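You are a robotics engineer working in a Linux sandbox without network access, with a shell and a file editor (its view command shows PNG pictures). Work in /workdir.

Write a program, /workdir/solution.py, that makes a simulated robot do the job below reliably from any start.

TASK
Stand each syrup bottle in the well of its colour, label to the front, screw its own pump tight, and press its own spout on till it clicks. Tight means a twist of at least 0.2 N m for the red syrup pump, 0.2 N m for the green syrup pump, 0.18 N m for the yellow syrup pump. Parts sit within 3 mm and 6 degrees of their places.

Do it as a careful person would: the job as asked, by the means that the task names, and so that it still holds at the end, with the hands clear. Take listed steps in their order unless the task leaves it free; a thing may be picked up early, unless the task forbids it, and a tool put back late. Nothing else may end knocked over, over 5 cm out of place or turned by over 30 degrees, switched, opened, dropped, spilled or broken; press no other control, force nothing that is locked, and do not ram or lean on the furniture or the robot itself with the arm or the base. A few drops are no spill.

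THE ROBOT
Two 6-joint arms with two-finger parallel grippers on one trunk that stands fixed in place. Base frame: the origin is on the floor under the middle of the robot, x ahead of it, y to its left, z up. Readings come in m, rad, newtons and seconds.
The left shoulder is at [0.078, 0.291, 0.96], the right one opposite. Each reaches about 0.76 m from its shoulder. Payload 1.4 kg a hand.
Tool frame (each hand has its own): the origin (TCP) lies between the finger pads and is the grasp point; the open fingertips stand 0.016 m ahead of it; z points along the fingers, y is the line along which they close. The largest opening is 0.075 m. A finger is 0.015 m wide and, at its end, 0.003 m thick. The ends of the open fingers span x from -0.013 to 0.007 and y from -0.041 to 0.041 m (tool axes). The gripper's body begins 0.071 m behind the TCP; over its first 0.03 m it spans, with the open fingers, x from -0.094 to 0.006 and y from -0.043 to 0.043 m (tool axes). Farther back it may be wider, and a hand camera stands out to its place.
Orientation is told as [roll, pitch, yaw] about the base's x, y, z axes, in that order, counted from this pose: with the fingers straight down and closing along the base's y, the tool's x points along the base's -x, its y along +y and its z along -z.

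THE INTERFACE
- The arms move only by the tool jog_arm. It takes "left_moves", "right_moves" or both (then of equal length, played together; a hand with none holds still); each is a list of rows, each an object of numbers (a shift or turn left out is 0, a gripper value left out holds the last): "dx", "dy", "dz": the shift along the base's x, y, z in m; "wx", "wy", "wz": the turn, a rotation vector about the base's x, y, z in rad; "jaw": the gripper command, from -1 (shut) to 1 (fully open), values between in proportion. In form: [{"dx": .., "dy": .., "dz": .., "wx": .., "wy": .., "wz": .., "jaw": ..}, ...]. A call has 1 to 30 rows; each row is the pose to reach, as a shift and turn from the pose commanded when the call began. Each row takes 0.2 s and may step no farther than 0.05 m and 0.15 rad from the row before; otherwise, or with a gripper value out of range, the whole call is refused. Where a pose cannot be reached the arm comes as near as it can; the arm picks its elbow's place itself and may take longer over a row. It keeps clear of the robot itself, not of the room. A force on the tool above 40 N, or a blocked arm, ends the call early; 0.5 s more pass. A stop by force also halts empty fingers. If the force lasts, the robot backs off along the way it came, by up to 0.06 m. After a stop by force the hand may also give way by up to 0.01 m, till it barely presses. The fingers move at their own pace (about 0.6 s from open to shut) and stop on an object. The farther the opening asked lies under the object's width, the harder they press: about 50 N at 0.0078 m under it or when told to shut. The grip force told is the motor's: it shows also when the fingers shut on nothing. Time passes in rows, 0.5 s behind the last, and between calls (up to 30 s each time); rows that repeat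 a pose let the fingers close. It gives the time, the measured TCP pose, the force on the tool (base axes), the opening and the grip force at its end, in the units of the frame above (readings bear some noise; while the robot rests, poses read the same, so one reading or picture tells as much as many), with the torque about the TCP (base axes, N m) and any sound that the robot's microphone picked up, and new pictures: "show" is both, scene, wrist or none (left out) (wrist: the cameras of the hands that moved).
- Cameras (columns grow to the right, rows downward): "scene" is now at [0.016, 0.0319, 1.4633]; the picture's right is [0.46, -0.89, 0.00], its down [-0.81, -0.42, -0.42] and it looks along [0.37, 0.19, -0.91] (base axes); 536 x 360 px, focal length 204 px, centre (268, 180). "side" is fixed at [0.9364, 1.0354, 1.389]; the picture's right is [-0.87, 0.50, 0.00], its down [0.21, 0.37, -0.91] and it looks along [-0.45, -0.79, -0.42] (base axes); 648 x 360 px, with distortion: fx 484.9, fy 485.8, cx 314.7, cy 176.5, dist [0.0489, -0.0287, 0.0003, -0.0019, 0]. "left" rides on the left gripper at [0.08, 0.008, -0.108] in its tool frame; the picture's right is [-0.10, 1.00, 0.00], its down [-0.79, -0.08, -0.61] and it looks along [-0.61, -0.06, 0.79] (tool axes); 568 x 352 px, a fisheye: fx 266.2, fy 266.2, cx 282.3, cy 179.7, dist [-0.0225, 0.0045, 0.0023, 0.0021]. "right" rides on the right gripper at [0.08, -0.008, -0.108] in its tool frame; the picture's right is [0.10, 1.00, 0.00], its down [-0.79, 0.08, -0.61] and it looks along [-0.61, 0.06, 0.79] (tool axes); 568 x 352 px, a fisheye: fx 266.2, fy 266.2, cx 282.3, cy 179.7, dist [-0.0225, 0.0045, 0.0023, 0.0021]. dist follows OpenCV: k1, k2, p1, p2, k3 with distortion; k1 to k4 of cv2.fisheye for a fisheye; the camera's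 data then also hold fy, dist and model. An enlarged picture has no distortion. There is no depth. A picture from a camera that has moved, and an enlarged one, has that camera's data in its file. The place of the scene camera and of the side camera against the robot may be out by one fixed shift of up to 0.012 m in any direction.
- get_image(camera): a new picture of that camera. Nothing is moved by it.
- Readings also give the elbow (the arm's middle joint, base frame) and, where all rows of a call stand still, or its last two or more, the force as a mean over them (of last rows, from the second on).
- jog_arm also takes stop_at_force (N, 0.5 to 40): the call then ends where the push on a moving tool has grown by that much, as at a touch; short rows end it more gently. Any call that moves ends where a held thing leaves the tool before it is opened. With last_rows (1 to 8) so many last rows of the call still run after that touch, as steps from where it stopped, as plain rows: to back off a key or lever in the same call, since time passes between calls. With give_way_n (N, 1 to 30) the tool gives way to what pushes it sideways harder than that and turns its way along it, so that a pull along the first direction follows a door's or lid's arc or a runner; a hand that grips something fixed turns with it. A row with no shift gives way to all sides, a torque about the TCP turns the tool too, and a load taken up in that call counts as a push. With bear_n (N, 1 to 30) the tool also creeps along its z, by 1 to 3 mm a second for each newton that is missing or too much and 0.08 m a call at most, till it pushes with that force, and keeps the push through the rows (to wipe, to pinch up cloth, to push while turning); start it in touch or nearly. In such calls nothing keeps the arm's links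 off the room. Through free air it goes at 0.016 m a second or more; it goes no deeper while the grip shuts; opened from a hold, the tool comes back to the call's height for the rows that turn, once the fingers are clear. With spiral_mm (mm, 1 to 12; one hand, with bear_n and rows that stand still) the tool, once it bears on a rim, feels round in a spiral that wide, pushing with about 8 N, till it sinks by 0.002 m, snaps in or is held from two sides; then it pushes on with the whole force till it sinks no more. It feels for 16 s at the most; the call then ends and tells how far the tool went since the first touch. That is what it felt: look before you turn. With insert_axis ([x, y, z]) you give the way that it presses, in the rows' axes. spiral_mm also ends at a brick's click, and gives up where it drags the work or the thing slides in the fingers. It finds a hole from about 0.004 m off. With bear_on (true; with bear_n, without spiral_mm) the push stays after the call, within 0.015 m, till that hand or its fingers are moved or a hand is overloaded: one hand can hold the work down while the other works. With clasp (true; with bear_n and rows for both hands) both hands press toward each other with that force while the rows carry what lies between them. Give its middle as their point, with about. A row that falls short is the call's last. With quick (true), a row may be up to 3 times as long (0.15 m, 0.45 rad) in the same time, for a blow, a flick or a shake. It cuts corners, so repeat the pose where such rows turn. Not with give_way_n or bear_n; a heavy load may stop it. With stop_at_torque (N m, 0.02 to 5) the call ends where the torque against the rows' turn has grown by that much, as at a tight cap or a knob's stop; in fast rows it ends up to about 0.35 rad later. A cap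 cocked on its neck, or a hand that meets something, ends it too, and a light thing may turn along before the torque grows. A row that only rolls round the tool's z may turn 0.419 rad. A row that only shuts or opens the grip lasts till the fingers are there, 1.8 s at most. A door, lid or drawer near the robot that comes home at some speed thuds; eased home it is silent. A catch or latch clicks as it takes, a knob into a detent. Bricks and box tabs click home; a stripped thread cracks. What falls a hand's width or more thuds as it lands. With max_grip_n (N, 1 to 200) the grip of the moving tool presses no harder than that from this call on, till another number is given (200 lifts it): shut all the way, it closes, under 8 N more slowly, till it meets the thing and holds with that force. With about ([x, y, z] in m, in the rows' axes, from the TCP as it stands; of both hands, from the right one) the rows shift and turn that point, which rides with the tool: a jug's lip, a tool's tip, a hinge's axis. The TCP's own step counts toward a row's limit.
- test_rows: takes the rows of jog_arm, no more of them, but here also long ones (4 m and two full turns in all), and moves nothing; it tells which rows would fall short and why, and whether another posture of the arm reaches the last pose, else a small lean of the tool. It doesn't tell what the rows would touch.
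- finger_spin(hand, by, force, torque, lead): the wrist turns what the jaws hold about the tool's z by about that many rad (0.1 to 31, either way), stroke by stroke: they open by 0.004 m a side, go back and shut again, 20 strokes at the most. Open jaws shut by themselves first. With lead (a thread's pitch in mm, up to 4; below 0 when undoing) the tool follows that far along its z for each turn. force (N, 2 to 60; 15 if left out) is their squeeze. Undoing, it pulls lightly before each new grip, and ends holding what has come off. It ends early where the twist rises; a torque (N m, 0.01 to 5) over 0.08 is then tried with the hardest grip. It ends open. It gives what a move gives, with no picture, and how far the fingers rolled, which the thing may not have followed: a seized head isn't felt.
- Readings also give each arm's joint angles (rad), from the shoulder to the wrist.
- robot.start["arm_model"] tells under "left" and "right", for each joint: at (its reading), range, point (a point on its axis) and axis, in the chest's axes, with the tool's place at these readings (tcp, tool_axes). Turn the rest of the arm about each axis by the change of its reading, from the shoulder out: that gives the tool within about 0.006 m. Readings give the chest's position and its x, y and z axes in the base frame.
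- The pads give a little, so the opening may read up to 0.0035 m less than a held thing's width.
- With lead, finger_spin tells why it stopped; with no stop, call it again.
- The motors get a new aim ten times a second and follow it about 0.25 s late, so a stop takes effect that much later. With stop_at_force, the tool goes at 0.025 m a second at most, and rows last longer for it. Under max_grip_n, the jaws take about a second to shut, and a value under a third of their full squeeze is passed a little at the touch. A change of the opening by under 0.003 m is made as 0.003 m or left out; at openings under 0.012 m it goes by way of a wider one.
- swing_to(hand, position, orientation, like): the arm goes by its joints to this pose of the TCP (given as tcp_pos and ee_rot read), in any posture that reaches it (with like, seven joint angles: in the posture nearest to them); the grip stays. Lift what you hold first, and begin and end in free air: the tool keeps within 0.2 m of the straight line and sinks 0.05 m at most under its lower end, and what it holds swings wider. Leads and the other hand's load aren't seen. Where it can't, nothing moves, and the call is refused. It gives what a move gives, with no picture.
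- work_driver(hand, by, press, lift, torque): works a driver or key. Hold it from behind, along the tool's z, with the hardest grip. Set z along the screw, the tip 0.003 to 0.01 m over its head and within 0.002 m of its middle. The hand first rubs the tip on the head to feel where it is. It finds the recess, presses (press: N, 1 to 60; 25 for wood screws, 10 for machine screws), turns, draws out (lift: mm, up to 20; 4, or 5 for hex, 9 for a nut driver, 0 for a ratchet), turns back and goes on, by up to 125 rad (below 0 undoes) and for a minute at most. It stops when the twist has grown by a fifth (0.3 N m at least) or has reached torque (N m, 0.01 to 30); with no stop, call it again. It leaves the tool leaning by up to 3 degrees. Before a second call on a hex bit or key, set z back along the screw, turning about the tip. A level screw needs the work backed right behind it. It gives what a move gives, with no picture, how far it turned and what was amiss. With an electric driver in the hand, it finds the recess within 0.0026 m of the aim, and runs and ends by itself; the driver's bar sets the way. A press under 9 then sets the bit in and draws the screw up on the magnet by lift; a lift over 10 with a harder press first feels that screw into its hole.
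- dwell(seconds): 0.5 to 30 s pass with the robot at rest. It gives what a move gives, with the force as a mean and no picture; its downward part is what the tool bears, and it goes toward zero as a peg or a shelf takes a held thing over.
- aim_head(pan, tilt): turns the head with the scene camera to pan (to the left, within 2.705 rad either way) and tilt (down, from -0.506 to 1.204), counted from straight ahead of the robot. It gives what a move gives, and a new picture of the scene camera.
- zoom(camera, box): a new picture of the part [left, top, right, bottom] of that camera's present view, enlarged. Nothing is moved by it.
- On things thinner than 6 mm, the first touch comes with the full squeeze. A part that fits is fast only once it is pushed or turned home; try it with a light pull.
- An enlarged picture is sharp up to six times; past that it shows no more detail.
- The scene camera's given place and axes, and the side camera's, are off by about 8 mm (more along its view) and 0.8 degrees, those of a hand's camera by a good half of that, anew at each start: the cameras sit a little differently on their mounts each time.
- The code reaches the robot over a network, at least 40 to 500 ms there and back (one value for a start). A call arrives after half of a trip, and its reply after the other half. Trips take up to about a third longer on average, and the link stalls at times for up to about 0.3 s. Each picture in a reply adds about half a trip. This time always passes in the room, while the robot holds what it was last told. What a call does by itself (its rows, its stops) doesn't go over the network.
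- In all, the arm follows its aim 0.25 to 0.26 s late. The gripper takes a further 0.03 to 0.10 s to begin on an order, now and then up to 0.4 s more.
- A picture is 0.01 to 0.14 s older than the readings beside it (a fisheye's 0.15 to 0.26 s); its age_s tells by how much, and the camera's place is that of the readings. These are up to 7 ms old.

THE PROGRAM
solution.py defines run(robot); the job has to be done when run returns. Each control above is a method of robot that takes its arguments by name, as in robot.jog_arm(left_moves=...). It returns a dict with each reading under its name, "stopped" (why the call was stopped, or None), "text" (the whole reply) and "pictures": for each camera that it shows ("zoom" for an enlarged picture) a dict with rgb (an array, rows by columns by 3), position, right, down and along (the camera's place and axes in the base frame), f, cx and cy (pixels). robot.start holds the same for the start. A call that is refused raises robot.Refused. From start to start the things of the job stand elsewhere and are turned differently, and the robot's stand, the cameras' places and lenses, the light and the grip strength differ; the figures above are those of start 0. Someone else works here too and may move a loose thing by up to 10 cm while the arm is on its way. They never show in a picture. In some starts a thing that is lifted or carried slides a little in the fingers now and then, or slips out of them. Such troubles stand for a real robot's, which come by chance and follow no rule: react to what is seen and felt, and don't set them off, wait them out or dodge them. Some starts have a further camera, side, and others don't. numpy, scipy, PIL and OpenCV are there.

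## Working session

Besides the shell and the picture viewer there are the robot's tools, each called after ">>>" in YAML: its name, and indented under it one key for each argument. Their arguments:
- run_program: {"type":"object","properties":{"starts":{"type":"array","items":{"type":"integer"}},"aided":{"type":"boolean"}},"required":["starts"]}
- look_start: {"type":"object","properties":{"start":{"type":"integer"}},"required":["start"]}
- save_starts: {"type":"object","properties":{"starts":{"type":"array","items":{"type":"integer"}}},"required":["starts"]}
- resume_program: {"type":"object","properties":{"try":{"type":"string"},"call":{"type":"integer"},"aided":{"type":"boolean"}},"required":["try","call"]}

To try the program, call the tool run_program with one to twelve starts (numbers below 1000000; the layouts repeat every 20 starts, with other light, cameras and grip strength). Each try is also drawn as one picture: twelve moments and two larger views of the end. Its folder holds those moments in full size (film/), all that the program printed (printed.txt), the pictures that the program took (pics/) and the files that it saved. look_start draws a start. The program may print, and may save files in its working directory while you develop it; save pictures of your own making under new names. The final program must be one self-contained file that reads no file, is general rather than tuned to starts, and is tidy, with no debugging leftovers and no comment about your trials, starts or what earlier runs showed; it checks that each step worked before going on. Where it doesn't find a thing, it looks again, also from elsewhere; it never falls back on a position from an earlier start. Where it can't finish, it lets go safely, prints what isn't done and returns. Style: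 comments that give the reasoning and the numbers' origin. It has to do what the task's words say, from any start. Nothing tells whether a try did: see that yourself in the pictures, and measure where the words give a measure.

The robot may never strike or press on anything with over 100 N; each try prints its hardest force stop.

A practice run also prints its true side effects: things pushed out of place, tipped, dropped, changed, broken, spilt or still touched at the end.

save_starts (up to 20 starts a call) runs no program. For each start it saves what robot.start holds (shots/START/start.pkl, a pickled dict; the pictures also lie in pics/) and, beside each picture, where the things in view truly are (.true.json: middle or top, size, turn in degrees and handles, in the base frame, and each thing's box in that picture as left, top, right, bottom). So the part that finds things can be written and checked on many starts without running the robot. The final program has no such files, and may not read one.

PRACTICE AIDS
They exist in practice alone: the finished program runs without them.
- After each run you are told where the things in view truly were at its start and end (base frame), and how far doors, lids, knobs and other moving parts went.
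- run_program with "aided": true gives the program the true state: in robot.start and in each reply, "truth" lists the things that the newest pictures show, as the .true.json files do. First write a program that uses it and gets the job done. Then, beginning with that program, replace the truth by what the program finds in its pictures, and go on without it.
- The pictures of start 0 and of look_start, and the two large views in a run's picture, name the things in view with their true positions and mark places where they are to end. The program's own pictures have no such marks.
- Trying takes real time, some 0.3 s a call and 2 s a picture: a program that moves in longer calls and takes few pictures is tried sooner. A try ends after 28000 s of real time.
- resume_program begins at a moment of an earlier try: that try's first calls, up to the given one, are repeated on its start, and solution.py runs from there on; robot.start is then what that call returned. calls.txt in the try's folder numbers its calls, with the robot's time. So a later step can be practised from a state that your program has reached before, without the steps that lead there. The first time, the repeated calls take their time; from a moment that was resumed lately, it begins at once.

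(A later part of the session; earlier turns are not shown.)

```bash
cd /workdir; cat src/c_vision*
```

```text
# ---------------------------------------------------------------- fitting shapes to pictures

Fit = namedtuple("Fit", "pose score shown merit")
PAINTS = COLOURS + ("wood", "glass", "rim", "white", "black")
SEARCHED = 160          # outline points that a coarse search scores
NO_FIT = Fit(None, 0.0, 0.0, -np.inf)


def ramp(values, low, high):
    return np.clip((values - low) / (high - low), 0, 1)


def sample(image, pixels):
    return cv2.remap(image, np.float32(pixels), None, cv2.INTER_LINEAR,
                     borderMode=cv2.BORDER_REPLICATE)


def freedom(lean, yaw, across, height, pivot=(0, 0, 0), azimuth=0.0):
    """How far a pose may be out, as one-sigma twists in the thing's own frame.

    `lean` and `across` may be pairs, for the axis along the azimuth and the one square to it.
    """
    both = np.ones(2)
    twists = np.kron(np.eye(2), turn(azimuth * UP)) * np.r_[lean * both, yaw, across * both, height]
    twists[3:, :3] = np.cross(pivot, twists[:3, :3].T).T
    return twists


def twisted(pose, twist):
    return pose @ frame(twist[3:], turn(twist[:3]))


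def camera_of(picture):
    return frame(picture["position"],
                 squared(np.c_[picture["right"], picture["down"], picture["along"]]))


class View:
    """A picture without distortion, taken from `eye`. Shapes are posed in the camera's frame."""

    def __init__(self, picture):
        self.focal = picture["f"]
        self.centre = np.array([picture["cx"], picture["cy"]]) - 0.5
        self.eye = camera_of(picture)
        self.rgb = cv2.GaussianBlur(np.float32(picture["rgb"]), (0, 0), 0.8)
        self.size = np.array(self.rgb.shape[1::-1])
        self.open = np.ones(self.rgb.shape[:2], np.uint8)
        self.maps = self.paint_maps()

    def paint_maps(self):
        """For each paint, a picture that is higher by about 1 inside it than outside."""
        # The table, the card and the floor are grey, which tells the light's cast.
        pixels = self.rgb[::4, ::4].reshape(-1, 3)
        top, low = pixels.max(1), pixels.min(1)
        grey = pixels[(low > 45) & (top < 240) & (low > 0.8 * top)]
        cast = np.median(grey / grey.mean(1, keepdims=True), 0) if len(grey) > 200 else np.ones(3)
        r, g, b = cv2.split(self.rgb / np.float32(cast))
        top, low = np.maximum(np.maximum(r, g), b) + 8, np.minimum(np.minimum(r, g), b) + 8
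        # Hue is the colour's lead over the other channels as a share of the brightness, so
        # shade leaves it alone. The pink trays reach 0.3 in red. The wood is near 0.27 in yellow,
        # and so is a yellow top that mirrors the lamp, so both count as partly yellow.
        warm = (np.minimum(r, g) - b) / top
        tan = ramp(r - g, -0.04 * top, 0.02 * top)
        return {"red": ramp((r - np.maximum(g, b)) / top, 0.3, 0.5) * ramp(warm, 0.3, 0.2),
                "green": ramp((g - np.maximum(r, b)) / top, 0.1, 0.3),
                "yellow": (0.4 * ramp(warm, 0.1, 0.25) + 0.6 * ramp(warm, 0.3, 0.52)) * tan,
                "pink": ramp((r - g) / top, 0.08, 0.2) * ramp(warm, 0.1, 0.04),
                "grey": ramp(low / top, 0.75, 0.9),
                "wood": ramp(warm, 0.06, 0.18) * tan,
                # Frosted glass adds a white haze, which lifts the darkest channel by a tenth.
                "glass": np.log(low) / 0.12,
                "rim": np.log(low) / 0.1,
                "white": np.log(low) / 0.5,
                "black": -np.log(top) / 0.6}

    def project(self, points):
        return points[..., :2] / np.maximum(points[..., 2:], 1e-3) * self.focal + self.centre

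    def pixels(self, spots):
        return self.project(carry(inverse(self.eye), spots))

    def spot(self, pixel, height):
        """The point of this height in the base frame that a pixel shows."""
        ray = self.eye[:3, :3] @ np.r_[(pixel - self.centre) / self.focal, 1]
        return self.eye[:3, 3] + ray * (height - self.eye[2, 3]) / min(ray[2], -1e-3)

    def without(self, shape, pose, margin):
        """The mask of what can be seen, less this shape and a margin around it."""
        mask = self.open.copy()
        for p in shape:
            points = carry(pose, p.points)
            if points[:, 2].min() > 0.01:
                hull = cv2.convexHull(np.int32(self.project(points)))
                cv2.fillConvexPoly(mask, hull, 0)
                width = 2 * margin * self.focal / points[:, 2].mean()
                cv2.polylines(mask, [hull], True, 0, max(1, int(width)))
        return mask

    def unmasked(self):
        view = copy.copy(self)
        view.open = np.ones_like(self.open)
        return view

    def hide(self, shape, pose, margin=1.5 * MM):
        """Leaves what lies behind this shape out of all later fits."""
        self.open = self.without(shape, pose, margin)

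    def blobs(self, paint, mask):
        """The middle pixels of the patches of this paint."""
        _, _, stats, middles = cv2.connectedComponentsWithStats(mask * (self.maps[paint] > 0.5))
        return middles[1:][stats[1:, cv2.CC_STAT_AREA] >= 20]

    def shows(self, pixels):
        spots = np.clip(np.int32(pixels + 0.5), 0, self.size - 1)
        inside = ((pixels > 2) & (pixels < self.size - 3)).all(-1)
        return inside & (self.open[spots[..., 1], spots[..., 0]] > 0)

    def edges(self, shape, pose, step):
        """The outline's points, their pixels, their outward normals there and their paints."""
        points, tangents, paints = outline(shape, inverse(pose)[:3, 3], step)
        ahead = carry(pose, points)[:, 2] > 0.02
        points, tangents, paints = points[ahead], tangents[ahead], paints[ahead]
        pixels = self.project(carry(pose, points))
        along = self.project(carry(pose, points + 0.1 * MM * tangents)) - pixels
        return points, pixels, unit(along @ [[0, -1], [1, 0]] + 1e-12), paints

    def contrast(self, shape, pose, twists, reach):
        """For each twist of the pose, how well the paints end where the outline says.

        The paints are compared `reach` inside and outside of the outline.
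        """
        points, _, normals, paints = self.edges(shape, pose, 2 * MM)
        chosen = np.flatnonzero(np.isin(paints, PAINTS))
        if len(chosen) < 8:
            return np.zeros(len(twists))
        chosen = chosen[::len(chosen) // SEARCHED + 1]
        points, normals, paints = points[chosen], normals[chosen], paints[chosen]
        spread = max(1.0, reach * self.focal / np.median(carry(pose, points)[:, 2]))
        axes = np.float32(pose[:3, :3] @ turn(twists[:, :3]))
        places = np.float32(carry(pose, twists[:, 3:]))
        total, weights = 0.0, 0.0
        for paint in set(paints):
            mine = paints == paint
            pixels = np.float32(self.project(
                np.float32(points[mine]) @ axes.transpose(0, 2, 1) + places[:, None]))
            level = self.blurred(paint, spread / 2)
            inner, outer = (sample(level, pixels + np.float32(s * spread * normals[mine]))
                            for s in (-1, 1))
            if paint == "rim":
                inner, outer = sample(level, pixels), np.maximum(inner, outer)
            # Chance edges match glass far more often than they match a colour.
            weight = 0.5 if paint in ("glass", "wood") else 1.0
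            total += weight * (np.clip(inner - outer, -0.3, 1) * self.shows(pixels)).sum(1)
            weights += weight * mine.sum()
        return total / weights

    def blurred(self, paint, sigma):
        key = (paint, round(2 * np.log2(sigma)))
        if key not in self.maps:
            self.maps[key] = cv2.GaussianBlur(self.maps[paint], (0, 0), 2 ** (key[1] / 2))
        return self.maps[key]

    def search(self, shape, pose, free, tries):
        """The best pose within about 2.5 sigma: random poses, then ever finer ones near the best."""
        chance = np.random.default_rng(0)
        amounts = chance.normal(size=(tries, 6)) * 1.2
        amounts[0] = 0
        arm = np.ptp(np.vstack([p.points for p in shape]), axis=0).max() / 2
        moves = np.linalg.norm(free[3:], axis=0) + arm * np.linalg.norm(free[:3], axis=0)
        for reach in (3 * MM, 2.4 * MM, 1.8 * MM, 1.3 * MM, 1 * MM):
            scores = self.contrast(shape, pose, amounts @ free.T, reach)
            scores -= 0.004 * (amounts ** 2).sum(1)
            best = amounts[np.argsort(-scores)[:16]]
            steps = np.minimum(0.5, 0.8 * reach / np.maximum(moves, 1e-9))
            amounts = np.repeat(best, min(60, tries // 16), 0)
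            amounts = np.vstack([best, amounts + chance.normal(size=amounts.shape) * steps])
        return twisted(pose, free @ best[0]), scores.max()

    def nearest_edges(self, pixels, normals, paints, span, depth):
        """How far along each normal the fitting edge lies, and whether there is one."""
        offsets = np.arange(-span - 2, span + 2.1, 0.5)
        lines = pixels[:, None] + offsets[:, None] * normals[:, None]
        sideways = (normals @ [[0, 1], [-1, 0]])[:, None]

        def profile(image, out=0.0):
            return sum(sample(image, lines + out * normals[:, None] + s * sideways)
                       for s in (-1.5, 0, 1.5)) / 3

        rgb = profile(self.rgb)
        slope = np.linalg.norm(rgb[:, 5:-3] - rgb[:, 3:-5], axis=2)
        merit = ramp(slope, 2, 14)
        for paint in set(paints) & set(PAINTS):
            mine = paints == paint
            level = profile(self.maps[paint])[mine]
            # A white part in shade may also be darker than what lies behind it.
            merit[mine] = np.maximum(ramp(level[:, :-8] - level[:, 8:], 0.1, 0.7),
                                     merit[mine] * 0.6 * (paint == "white"))
            if paint == "glass":
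                slope[mine] = level[:, 3:-5] - level[:, 5:-3]
            if paint == "rim":
                width = max(2.0, 1.5 * MM * self.focal / depth)
                smooth = self.blurred(paint, width / 4)
                inner, middle, outer = (profile(smooth, s * width)[mine, 4:-4] for s in (-1, 0, 1))
                slope[mine] = middle - (inner + outer) / 2
                merit[mine] = ramp(middle - np.maximum(inner, outer), 0.0, 0.7)
        before, here, after = slope[:, :-2], slope[:, 1:-1], slope[:, 2:]
        offsets = offsets[5:-5]
        merit = merit[:, 1:-1] * (here >= before) * (here > after)
        merit *= (0.7 + 0.3 * here / (here.max(1, keepdims=True) + 1e-6))
        merit *= np.exp(-(offsets / span) ** 2)
        at = np.arange(len(pixels)), merit.argmax(1)
        peak = (before - after)[at] / np.minimum((before - 2 * here + after)[at], -1e-6)
        return offsets[at[1]] + np.clip(peak, -1, 1) / 4, merit[at] > 0.08

    def refine(self, shape, pose, expected, free, spans):
        """Draws the outline onto the picture's edges, looking for them within ever fewer pixels."""
        stiffness = np.linalg.inv(free @ free.T + 1e-12 * np.eye(6))
        depth = np.linalg.norm(carry(pose, shape[0].points.mean(0)))
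        step = np.clip(6 * depth / self.focal, 1 * MM, 4 * MM)
        for span in spans:
            points, pixels, normals, paints = self.edges(shape, pose, step)
            shown = self.shows(pixels)
            if shown.sum() < 20:
                return NO_FIT
            points, pixels, normals, paints = (a[shown] for a in (points, pixels, normals, paints))
            offsets, found = self.nearest_edges(pixels, normals, paints, span, depth)
            target = (normals * pixels).sum(1) + offsets
            coloured = np.isin(paints, COLOURS)
            # Neighbouring points err together, so each counts as if good to 1.5 px only, and
            # the faint, doubled edges of glass to 3 px.
            trust = 1 / np.where(paints == "glass", 3.0, 1.5) ** 2
            # Only a colour's edge is sure to be the right one when it is found far off.
            doubt = np.where(coloured, span / 3, min(span / 4, 2))
            for _ in range(4):
                seen = carry(pose, points)
                miss = target - (normals * self.project(seen)).sum(1)
                pull = np.c_[normals, -(normals * seen[:, :2]).sum(1) / seen[:, 2]]
                pull = (pull * self.focal / seen[:, 2:]) @ pose[:3, :3]
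                slopes = np.c_[np.cross(points, pull), pull]
                weights = found * trust / (1 + (miss / doubt) ** 2)
                back = inverse(pose) @ expected
                strayed = np.r_[turn_vector(back), back[:3, 3]]
                pose = twisted(pose, np.linalg.solve(slopes.T * weights @ slopes + stiffness,
                                                     slopes.T * weights @ miss + stiffness @ strayed))
        # From close by, the shapes' own errors of half a millimetre come to more than 1.5 px.
        close = max(1.5, 0.5 * MM * self.focal / depth)
        merit = np.average(found * np.exp(-(miss / close) ** 2), weights=trust)
        # The surest paint that is in view decides whether the thing is there at all.
        judges = coloured if coloured.sum() >= 20 else np.ones(len(paints), bool)
        return Fit(pose, (found & (abs(miss) < close))[judges].mean(), shown.mean(),
                   merit - 0.002 * strayed @ stiffness @ strayed)

    def find(self, shape, expected, free, tries=3000):
        """The best fit of a shape near where it is expected."""
        searched = self.search(shape, expected, free, tries)[0]
        wide, narrow = (20, 14, 10, 7, 5, 3.5, 2.5, 2.5), (7, 5, 3.5, 2.5, 2.5)
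        return max((self.refine(shape, pose, expected, free, spans)
                    for pose, spans in ((searched, wide), (searched, narrow), (expected, narrow))),
                   key=lambda fit: fit.merit)


def enlarged(robot, camera, low, high):
    return View(robot.zoom(camera=camera, box=[int(v) for v in (*low, *high)])["pictures"]["zoom"])
```

```bash
cd /workdir; cat src/d_arm*
```

```text
# ---------------------------------------------------------------- the arms

FINGERS_DOWN = np.diag([-1.0, 1.0, -1.0])
WIDEST = 75 * MM
# The joints' stiffness in N m per rad, from the torque readings while pressing on a firm top.
STIFFNESS = np.array([200, 320, 220, 30, 17, 7])
MOST_LAG = np.repeat([15 * MM, 3 * DEG], 3)
ROW = ("dx", "dy", "dz", "wx", "wy", "wz")


def angle_about(axis, start, end):
    """The turn about an axis that takes one direction nearest to another."""
    return np.arctan2(np.cross(start, end) @ axis,
                      (start * end).sum(-1) - (start @ axis) * (end @ axis))


class Joints:
    """An arm's chain: a turntable, three parallel hinges, and two wrist axes that cross."""

    def __init__(self, model, chest):
        real = np.any(model["axis"], axis=1)
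        self.points = carry(chest, model["point"])[real]
        self.axes = unit(np.array(model["axis"])[real] @ chest[:3, :3].T)
        self.limits = (np.array(model["range"]) - np.array(model["at"])[:, None])[real]
        self.tool = chest @ frame(model["tcp"], squared(np.transpose(model["tool_axes"])))
        last = self.axes[5]
        self.wrist = self.points[5] + last * ((self.points[4] - self.points[5]) @ last)
        # The robot's own body is a beam across its front and a drum under the shoulder, and the
        # hand is three balls. These sizes cover the poses that test_rows refuses.
        self.body = [Column(np.zeros(2), np.eye(2), np.array([0.16, 1]), 0, 0.845),
                     Column(self.points[0, :2], np.eye(2), np.full(2, 0.065), 0.065, 0.99)]
        self.hand = np.array([(0, 0, 0, 35), (80, 0, -108, 35), (-45, 0, -95, 68)]) * MM

    def solve(self, poses):
        """For many tool poses, the joints' turns since the start and the reach that is left."""
        base, shoulder, elbow, knuckle = self.points[:4]
        table, hinge, _, _, fifth, sixth = self.axes
        moves = poses @ inverse(self.tool)
        wrist = each(moves[:, :3, :3], self.wrist) + moves[:, :3, 3]
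        q1 = angle_about(table, self.wrist - base, wrist - base)
        back = turn(-q1[:, None] * table)
        wrist, axes = base + each(back, wrist - base), back @ moves[:, :3, :3]
        side = np.sign(np.cross(hinge, sixth) @ fifth)
        pitch = angle_about(hinge, fifth, side * np.cross(hinge, axes @ sixth))
        pitched = turn(pitch[:, None] * hinge)
        axes = pitched.transpose(0, 2, 1) @ axes
        q5 = angle_about(fifth, sixth, axes @ sixth)
        q6 = angle_about(sixth, fifth, turn(-q5[:, None] * fifth) @ axes @ fifth)
        span = wrist + pitched @ (knuckle - self.wrist) - shoulder
        upper, fore = elbow - shoulder, knuckle - elbow
        bend = angle_about(hinge, upper, fore)
        cosine = ((span ** 2).sum(1) - upper @ upper - fore @ fore) / (
            2 * np.linalg.norm(upper) * np.linalg.norm(fore))
        q3 = np.sign(bend) * np.arccos(np.clip(cosine, -1, 1)) - bend
        q2 = angle_about(hinge, upper + turn(q3[:, None] * hinge) @ fore, span)
        return (np.c_[q1, q2, q3, wrap(pitch - q2 - q3), q5, q6],
                np.linalg.norm(upper) + np.linalg.norm(fore) - np.linalg.norm(span, axis=1))

    def room(self, poses):
        """For many tool poses, how far the joints stay from their limits; below 0 if out of reach."""
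        angles, reach = self.solve(poses)
        room = np.minimum(angles - self.limits[:, 0], self.limits[:, 1] - angles).min(1)
        # Near full stretch 3 mm that are left count as a degree, and near the body 2 mm.
        return np.min([room, (reach - 8 * MM) / (3 * MM) * DEG,
                       gaps(self.body, poses, self.hand).min(1) / (2 * MM) * DEG], axis=0)

    def jacobian(self, pose):
        """The tool's shift and turn for a turn of each joint."""
        moved, columns = np.eye(4), []
        for point, axis, angle in zip(self.points, self.axes, self.solve(pose[None])[0][0]):
            now = moved[:3, :3] @ axis
            columns.append(np.r_[np.cross(now, pose[:3, 3] - carry(moved, point)), now])
            moved = moved @ frame(point, turn(angle * axis)) @ frame(-point)
        return np.transpose(columns)


class Arm:
    """One arm. Its true pose is its reading plus an error, which every look measures anew."""

    def __init__(self, robot, side):
        self.robot, self.side = robot, side
        start = robot.start
        chest = frame(start["chest position"], np.transpose(start["chest axes"]))
        self.joints = Joints(start["arm_model"][side], chest)
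        self.base = self.joints.points[0]
        self.error = np.zeros(6)
        self.load = self.hold = None    # the thing in the fingers, and its pose in the tool's frame
        self.load_seen = False          # whether the last picture bore that pose out
        self.way = None                 # the load's way out of its seat, unless that is straight up
        self.at = None                  # the thing that the fingers are round, held or not
        self.sounds = []
        self.note(start)
        self.command, self.lag = self.reading, np.zeros(6)
        self.picture = start["pictures"].get(side) or robot.get_image(camera=side)["pictures"][side]
        # Where the camera is said to sit in the tool's frame, and where it is found to sit.
        self.mount = self.camera = inverse(self.reading) @ camera_of(self.picture)
        # The picture's far sides would stretch the rest of an enlargement out of all use.
        height, width = self.picture["rgb"].shape[:2]
        self.field = np.array([[0.2 * width, 0], [0.8 * width, height]])

    def __str__(self):
        return f"the {self.side} arm"

    def note(self, reply):
        def value(name):
            return np.array(reply[f"{self.side}_{name}"])
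        axes = Rotation.from_euler("xyz", value("ee_rot")).as_matrix() @ FINGERS_DOWN
        self.reading = frame(value("tcp_pos"), axes)
        self.opening = value("grip_width")
        self.force, self.torque = value("force"), value("ft_torque")
        self.sounds += [reply["heard"]] if reply.get("heard") else []

    @property
    def pose(self):
        return nudged(self.reading, self.error)

    @property
    def load_pose(self):
        return self.pose @ self.hold

    @property
    def slide(self):
        """How far the load has slid from where the pads are to hold it."""
        return np.linalg.norm(carry(self.hold, KINDS[self.load.kind].pads * UP) - PAD)

    @property
    def slack(self):
        """The command under which the tool would stay where it is without pushing on anything."""
        return nudged(self.reading, self.lag)

    def locate(self, pose):
        self.error = offset(self.reading, pose)

    def room(self, poses):
        return self.joints.room(nudged(poses, -self.error))

    def balls(self, opening):
        """The room that the hand and its load take, if the fingers open at least this far."""
        balls = hand_balls(max(self.opening, opening))
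        if self.load:
            points = carry(self.hold, self.load.points[::5])
            balls = np.vstack([balls, np.c_[points, np.zeros(len(points))]])
        return balls

    def jog(self, commands, opening=None, touching=False, **options):
        """Plays these commanded poses as rows; tells whether they were cut short."""
        jaw = {} if opening is None else {"jaw": float(np.clip(2 * opening / WIDEST - 1, -1, 1))}
        for first in range(0, len(commands), 30):
            part = commands[first:first + 30]
            rows = [dict(zip(ROW, offset(self.command, pose).tolist()), **jaw) for pose in part]
            reply = self.robot.jog_arm(**{self.side + "_moves": rows}, **options)
            self.note(reply)
            stopped, short = reply["stopped"] or "", "out of reach" in reply["text"]
            # Either takes the command back to where the tool has got.
            self.command = self.slack if stopped or short else part[-1]
            if self.load and (self.opening < KINDS[self.load.kind].width / 2
                              or "left the tool" in stopped):
                thing, self.load, self.way = self.load, None, None
                thing.put(None)
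                raise Setback(f"{thing} has slipped out of the fingers")
            if short and not touching:
                raise Setback(f"{self} does not reach far enough")
            if stopped or short:
                return True
        return False

    def follow(self, aims, pace, **options):
        """Commands these poses in turn, by about `pace` a row."""
        commands = between([self.command] + aims, pace, min(0.14, 5 * pace))
        # The arm goes on creeping for about a second after its last step.
        return self.jog(commands + commands[-1:] * 3, **options)

    def move(self, poses, pace=30 * MM, touching=False, **options):
        """Brings the tool through these true poses.

        Each move in free air measures how far the soft joints lag, and later moves allow for it.
        """
        if not touching and self.room(np.array(poses)).min() < -DEG:
            raise Setback(f"{self} does not reach far enough")
        aims = [nudged(pose, self.lag - self.error) for pose in poses]
        stopped = self.follow(aims, pace, touching=touching, **options)
        if not touching:
            # A part of the lag is chance, so only a part of each change is taken over.
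            self.lag += 0.7 * (offset(self.reading, self.command) - self.lag)
            self.lag = np.clip(self.lag, -MOST_LAG, MOST_LAG)
        return stopped

    def shift(self, by, pace, **options):
        """Moves without a turn, which leaves the wrist's play where it is: the surest small move."""
        return self.follow([frame(by) @ self.command], pace, **options)

    def push(self, slack, force):
        """Pushes straight down with about this force, from the command that pushes with none.

        A command that only went down would also push forward, as the joints give unequally.
        """
        jacobian = self.joints.jacobian(self.reading)
        return self.follow([nudged(slack, jacobian @ (-force * jacobian[2] / STIFFNESS))], 1.5 * MM)

    def settle(self, pose, within):
        """Comes to rest at a pose close by, in spite of the joints' friction."""
        for _ in range(4):
            miss = pose[:3, 3] - self.pose[:3, 3]
            if np.linalg.norm(miss) < within:
                break
            self.shift(0.7 * miss, 1 * MM)

    def grip(self, opening, **options):
        self.jog([self.command] * 3, opening, **options)

    def pixels(self, pose, spots):
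        """Where the hand's camera shows these points when the tool has this pose."""
        rays = carry(inverse(pose @ self.camera), spots)
        sideways = np.linalg.norm(rays[:, :2], axis=1, keepdims=True) + 1e-9
        # In a fisheye the distance from the centre goes with the angle.
        pixels = rays[:, :2] / sideways * np.arctan2(sideways, rays[:, 2:]) * self.picture["f"]
        return pixels + (self.picture["cx"], self.picture["cy"])

    def sees(self, pose, spots):
        """The share of these points that lies well within the field, when the tool has this pose."""
        pixels = self.pixels(pose, spots)
        return ((pixels > self.field[0] + 20) & (pixels < self.field[1] - 20)).all(1).mean()

    def view(self, spots, margin):
        """An enlarged picture of these points and of `margin` around them, the fingers masked."""
        pixels = self.pixels(self.pose, spots)
        distance = np.linalg.norm(spots - (self.pose @ self.camera)[:3, 3], axis=1).mean()
        spare = margin / distance * self.picture["f"]
        low = np.clip(pixels.min(0) - spare, self.field[0], self.field[1] - 60)
        high = np.clip(pixels.max(0) + spare, low + 60, self.field[1])
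        view = enlarged(self.robot, self.side, low, high)
        self.reading = view.eye @ inverse(self.mount)
        view.eye = self.pose @ self.camera
        view.hide(finger_shape(self.opening), inverse(self.camera))
        return view
```

```bash
cd /workdir; cat src/e_things* src/f_plan*
```

```text
# ---------------------------------------------------------------- the things and the room they take

def choice(good, poor=()):
    """Angles to choose from, each with its cost."""
    return {**dict.fromkeys(good, 0), **dict.fromkeys(poor, 3)}


# How each kind is handled: its width between the pads, the pads' height on it, how far it must
# rise to come clear of a seat, and in degrees how far it may sway on that way, and the hand's
# headings, tilts and sideways leans on it.
Kind = namedtuple("Kind", "width pads lift sways headings tilts leans")
KINDS = {
    # A slide in the fingers shows most surely if the camera faces the label.
    "bottle": Kind(BOTTLE_WIDTH, 72 * MM, 45 * MM, [0], choice([0], [90, 180, 270]),
                   choice([10, 20, 30, 40]), [0]),
    "pump": Kind(COLLAR_WIDTH, 12 * MM, 118 * MM, range(0, 30, 5), choice(range(0, 360, 15)),
                 choice(range(15, 55, 5)), [0]),
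    # The nozzle has to pass between the fingers. A hand that leans can take a spout from close
    # beside the rack.
    "spout": Kind(HEAD_WIDTH, 17 * MM, 25 * MM, [0],
                  choice([-40, -20, 0, 20, 40, 145, 160, 180, 200, 215], [-50, 50]),
                  choice(range(-20, 50, 10), [50]), [0, -5, 5, -10, 10]),
}
PAD = np.array([1, 0, 10]) * MM     # where the fingers touch a thing, in the tool's frame
GAP = 16 * MM                       # how much wider than a thing the fingers come to it

Column = namedtuple("Column", "middle axes half radius top")


class Thing:
    """A part, the thing that it sits in or on, if any, and its pose, if that is known."""

    def __init__(self, kind, colour=None):
        self.kind, self.colour = kind, colour
        self.seat = self.local = None
        self.fast = False       # whether it is home: in its well, tight, or clicked
        self.handled = False    # whether it has been in the fingers
        self.plain = False      # whether it is a bottle whose label has yet to be found
        self.failed_ways = []   # the grips with which taking it has gone wrong

    def __str__(self):
        return f"the {self.colour} {self.kind}" if self.colour else f"the {self.kind}"

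    def put(self, pose, seat=None):
        self.seat, self.local = seat, inverse(seat.pose) @ pose if seat else pose

    @property
    def known(self):
        return all(thing.local is not None for thing in [self] + self.supports())

    @property
    def pose(self):
        return self.seat.pose @ self.local if self.seat else self.local

    @property
    def shape(self):
        if self.kind == "bottle":
            foot = "hidden" if self.seat else "standing" if self.known else "free"
            return [p for p in bottle_shape(self.colour, foot)
                    if not (self.plain and p.paint == self.colour)]
        if self.kind == "pump":
            return pump_shape(self.colour, whole=self.seat is None)
        if self.kind == "spout":
            return spout_shape(self.colour)
        return {"stand": stand_shape, "rack": rack_shape}[self.kind]()

    @property
    def points(self):
        return np.vstack([p.points for p in self.shape])

    @property
    def spots(self):
        return carry(self.pose, self.points)

    @property
    def middle(self):
        return self.spots.mean(0)

    def supports(self):
        return [self.seat] + self.seat.supports() if self.seat else []

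    @property
    def base(self):
        return ([self] + self.supports())[-1]

    def columns(self):
        """Each solid piece as a rounded column, from its top down to the table."""
        for p in self.shape:
            if p.paint not in LINES and np.ptp(p.points[:, 2]) > 0 and p.facing is None:
                points = carry(self.pose, p.points)
                plan = np.float32(points[:, :2] / MM)
                middle, size, angle = cv2.minAreaRect(plan)
                corners = size[0] * size[1] - cv2.contourArea(cv2.convexHull(plan))
                radius = min(np.sqrt(max(corners, 0) / (4 - np.pi)), min(size) / 2)
                yield Column(np.array(middle) * MM, turn(angle * DEG * UP)[:2, :2],
                             np.array(size) / 2 * MM, radius * MM, points[:, 2].max())


def spots_of(things):
    """Points that are spread evenly over these things' outlines, as seen from above the robot."""
    return np.vstack([carry(thing.pose, outline(thing.shape, carry(inverse(thing.pose), 1.2 * UP),
                                                8 * MM)[0]) for thing in things])


def hand_balls(opening):
    """The hand as balls (x, y, z, radius) in the tool's frame.

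    Those far from the TCP are padded by some 5 mm, which a turn of 2 degrees makes there.
    """
    balls = [(x, y, z, 15) for x in (-84, -57, -31, -4) for y in (-33, 0, 33) for z in (-81, -105)]
    balls += [(-10, 0, -65, 12), (45, 0, -115, 24), (80, -6, -108, 25), (80, 6, -108, 25)]
    for z, thick, xs in ((15, 3, (4, -5)), (2, 6, (3, -16)), (-11, 9, (1, -13, -27)),
                         (-30, 17, (-3, -22, -40)), (-50, 26, (-8, -30, -52))):
        balls += [(x, side * (opening / MM + thick) / 2, z, thick / 2)
                  for x in xs for side in (-1, 1)]
    return np.array(balls) * MM


def gaps(columns, poses, balls):
    """For each pose and column, the least gap to the balls; 0.05 m stands for any wider one."""
    result = np.full((len(poses), len(columns)), 0.05)
    spots = balls[:, :3] @ poses[:, :3, :3].transpose(0, 2, 1) + poses[:, None, :3, 3]
    low, high = (spots - balls[:, 3:]).min(1), (spots + balls[:, 3:]).max(1)
    for k, column in enumerate(columns):
        reach = abs(column.axes) @ column.half + 0.05
        near = ((low < np.r_[column.middle + reach, column.top + 0.05]).all(1)
                & (high[:, :2] > column.middle - reach).all(1))
        out = abs((spots[near, :, :2] - column.middle) @ column.axes) - column.half + column.radius
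        aside = np.hypot(*np.maximum(out, 0).transpose(2, 0, 1)) - column.radius
        above = spots[near, :, 2] - column.top
        gap = np.where((aside > 0) & (above > 0), np.hypot(aside, above), np.maximum(aside, above))
        result[near, k] = np.minimum((gap - balls[:, 3]).min(1, initial=1), 0.05)
    return result
# ---------------------------------------------------------------- planning

LOOK_BACK = 90 * MM     # the hand comes to a thing, and leaves it, over this length of its own z
STRAIGHT = 30 * MM      # a thing leaves its seat straight up for at least this far
LEAST_GAP = 2 * MM
WIDE_GAP = 40 * MM      # kept where the hand has not looked yet: the readings may be out by 25 mm
LEAST_ROOM = 5 * DEG
RELAY_COST = 6          # what one more setting down is worth, against the costs of `strain`

Leg = namedtuple("Leg", "arm grip rest way")


class Rest(namedtuple("Rest", "local seat cost", defaults=[0.0])):
    """A place for a thing: a pose against its seat or, without a seat, in the base frame."""

    @property
    def pose(self):
        return self.seat.pose @ self.local if self.seat else self.local


def hand_axes(azimuth, tilt):
    """The hand facing along the azimuth, its fingers tilted that way from straight down."""
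    return turn(azimuth * UP) @ turn([0, -tilt, 0]) @ FINGERS_DOWN


def azimuth_of(hand):
    return np.arctan2(-hand[0, 1], hand[1, 1])


def bearing(arm, pose):
    """The azimuth at which the arm points straight out to this pose."""
    out = pose[:2, 3] - arm.base[:2]
    return np.arctan2(out[1], out[0])


def grip_on(kind, azimuth, tilt, lean=0.0):
    """The tool's pose in the frame of the thing that it grips."""
    axes = turn(lean * heading(azimuth)) @ hand_axes(azimuth, tilt)
    return frame(KINDS[kind].pads * UP, axes) @ frame(-PAD)


def backed(poses, distance):
    return poses @ frame([0, 0, -distance])


def drawn_out(arm, poses, pivots, height, sway):
    """Poses after a rise along an axis through the pivots that leans toward the arm's base."""
    leans = turn(sway * np.cross(UP, unit((arm.base - pivots) * [1, 1, 0])))
    drawn = poses.copy()
    drawn[..., :3, :3] = leans @ poses[..., :3, :3]
    drawn[..., :3, 3] = pivots + each(leans, poses[..., :3, 3] - pivots + height * UP)
    return drawn


def stretch(arm, hands):
    """How awkward these tool poses are for the arm and for its camera."""
    room = arm.room(hands)
    # Near 25 degrees of tilt the camera sees a thing best, from the side and from above.
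    tilt = np.arctan2(-hands[:, 2, 0], -hands[:, 2, 2])
    return np.where(room < LEAST_ROOM, np.inf,
                    3 * np.exp(-abs(room - LEAST_ROOM) / (5 * DEG)) + (tilt / (20 * DEG) - 1.25) ** 2)


def lifting(arm, hands, kind):
    """For each of a kind's sways, how awkward it is to lift such a thing from these tool poses."""
    return np.array([stretch(arm, drawn_out(arm, hands, hands[:, :3, 3], kind.lift, sway * DEG))
                     + sway / 8 for sway in kind.sways])


def strain(arm, hands, kind, columns, lift=True):
    """How awkward it is to come to each of these tool poses; infinite where it can't be done."""
    cost = stretch(arm, hands)
    near = np.flatnonzero(np.isfinite(cost))
    if len(near):
        hands = hands[near]
        stations = [hands, backed(hands, LOOK_BACK / 2), backed(hands, LOOK_BACK)]
        reaches = [stretch(arm, poses) for poses in stations]
        if lift:
            reaches += [stretch(arm, raised(hands, STRAIGHT)), lifting(arm, hands, kind).min(0)]
        balls = hand_balls(kind.width + GAP)
        gap = np.min([gaps(columns, poses, balls) for poses in stations], axis=0)
        crowding = 3 * np.exp((LEAST_GAP - gap) / (6 * MM)).sum(1)
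        cost[near] = np.where(gap.min(1) < LEAST_GAP, np.inf, np.max(reaches, axis=0) + crowding)
    return cost


def way_out(arm, pose, pivot):
    """Tells the load's pose at any height on its way out of a seat, or into it.

    An arm can't lift a pump straight up by its tube's length from a far place. Once the thick
    body is out, the pump may lean, as long as the tube passes through the middle of the hole.
    """
    kind = KINDS[arm.load.kind]
    sway = kind.sways[lifting(arm, (pose @ inverse(arm.hold))[None], kind).argmin()] * DEG
    return lambda height: drawn_out(arm, pose, pivot, height,
                                    sway * ramp(height, STRAIGHT, 100 * MM))


def next_leg(arms, thing, goals, rests, columns):
    """The next carry on the cheapest way to one of the goals, with up to two rests between.

    A rest lets the other arm take the thing over, or the same arm take it from another side.
    """
    if not goals:
        raise Setback(f"there is no place for {thing}")
    kind = KINDS[thing.kind]
    ways = list(itertools.product(kind.headings, kind.tilts))
    grips = np.array([[grip_on(thing.kind, *np.radians([*way, lean])) for way in ways]
                      for lean in kind.leans])
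    tolls = np.tile([kind.headings[azimuth] + kind.tilts[tilt] for azimuth, tilt in ways], len(arms))

    def costs(places, choices=grips[0], hands=arms):
        """Indexed by place, and by arm and way together."""
        poses = (np.array([place.pose for place in places])[:, None] @ choices).reshape(-1, 4, 4)
        return np.hstack([strain(arm, poses, kind, columns)
                          .reshape(len(places), -1) for arm in hands])

    holders = [arm for arm in arms if arm.load is thing]
    if holders:
        held = inverse(holders[0].hold)
    else:
        leaning = np.vstack([costs([thing], choices) + abs(lean) / 4
                             for lean, choices in zip(kind.leans, grips)])
        taking = leaning.min(0) + tolls
        np.add.at(taking, thing.failed_ways, 3)

    def first_carry(places, placing):
        extra = np.array([[place.cost] for place in places])
        return costs(places, held[None], holders) + extra if holders else taking + placing + extra

    ending = costs(goals)
    places, total = goals, first_carry(goals, ending)
    if rests and total.min() > RELAY_COST:
        resting, ending = costs(rests), ending + [[goal.cost] for goal in goals]
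        onward, stopping = ending, resting + [[rest.cost] for rest in rests]
        for _ in range(2):
            remaining = RELAY_COST + (resting + tolls + onward.min(0)).min(1, keepdims=True)
            onward = np.vstack([ending, stopping + remaining])
        places, total = goals + rests, np.vstack([total, first_carry(rests, resting) + remaining])
    if not np.isfinite(total.min()):
        raise Setback(f"no arm can take {thing} to its place")
    place, way = np.unravel_index(total.argmin(), total.shape)
    if holders:
        return Leg(holders[0], held, places[place], None)
    grip = grips[leaning[:, way].argmin(), way % len(ways)]
    return Leg(arms[way // len(ways)], grip, places[place], way)


def best_stroke(arms, pump, columns):
    """The arm, the tilt and the first and last azimuth for strokes that turn a pump clockwise."""
    options = []
    for arm, tilt in itertools.product(arms, np.radians(range(15, 50, 5))):
        azimuths = bearing(arm, pump.pose) + np.radians(range(120, -125, -5))
        hands = frame(pump.pose[:3, 3]) @ np.array([grip_on("pump", a, tilt) for a in azimuths])
        cost = strain(arm, hands, KINDS["pump"], columns, lift=False)
        # Over more than 80 degrees the arm's errors change enough to tug at the bottle.
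        for steps in (16, 12, 9, 6, 4):
            options += [(cost[k:k + steps + 1].max() + 32 / steps, arm, tilt, *azimuths[[k, k + steps]])
                        for k in range(len(cost) - steps)]
    cost, *stroke = min(options, key=lambda option: option[0])
    if not np.isfinite(cost):
        raise Setback(f"no arm has room to turn {pump}")
    return stroke


def route(arm, goal, columns, balls):
    """A way through free air: up, across and down, as low and as straight as is clear."""
    ends = arm.pose, goal

    def facing(pose):
        """The hand's azimuth, counted from the arm's own so that it never wraps round."""
        return bearing(arm, pose) + wrap(azimuth_of(pose) - bearing(arm, pose))

    def via(pose, height, inward):
        return frame(max(height - pose[2, 3], 0) * UP - inward * heading(bearing(arm, pose))) @ pose

    swung = facing(goal) - facing(ends[0])
    end_gaps = gaps(columns, np.array(ends), balls)
    least_room = min(arm.room(np.array(ends)).min() - DEG, 2 * DEG)
    best, best_cost = None, np.inf
    for rise, inward in itertools.product(np.arange(-0.12, 0.22, 0.02), np.arange(0, 0.13, 0.04)):
        height = max(pose[2, 3] for pose in ends) + rise
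        first, last = (via(pose, height, inward) for pose in ends)
        halves = [nudged(pose, np.r_[0, 0, 0, sign * swung / 2 * UP])
                  for pose, sign in ((first, 1), (last, -1))]
        path = [ends[0], first, nudged(halves[0], offset(*halves) / 2), last, goal]
        length = sum(apart(a, b)[0] for a, b in zip(path, path[1:]))
        if length > best_cost:
            continue
        poses = np.array(between(path, 10 * MM, 4 * DEG))
        gap = gaps(columns, poses, balls)
        # A column that is near at either end has to be left behind little by little.
        away = np.linalg.norm(poses[:, None, :3, 3] - np.array(ends)[:, :3, 3], axis=2)
        wanted = np.minimum((end_gaps + 0.2 * away[..., None]).min(1) - MM, WIDE_GAP)
        cost = length + np.max(wanted - gap, initial=0) / (10 * MM)
        clear = (gap > np.minimum(end_gaps.min(0) - 4 * MM, 10 * MM)).all()
        if clear and cost < best_cost and arm.room(poses).min() > least_room:
            best, best_cost = path[1:], cost
    if best is None:
        raise Setback(f"{arm} has no free way")
    return best
```

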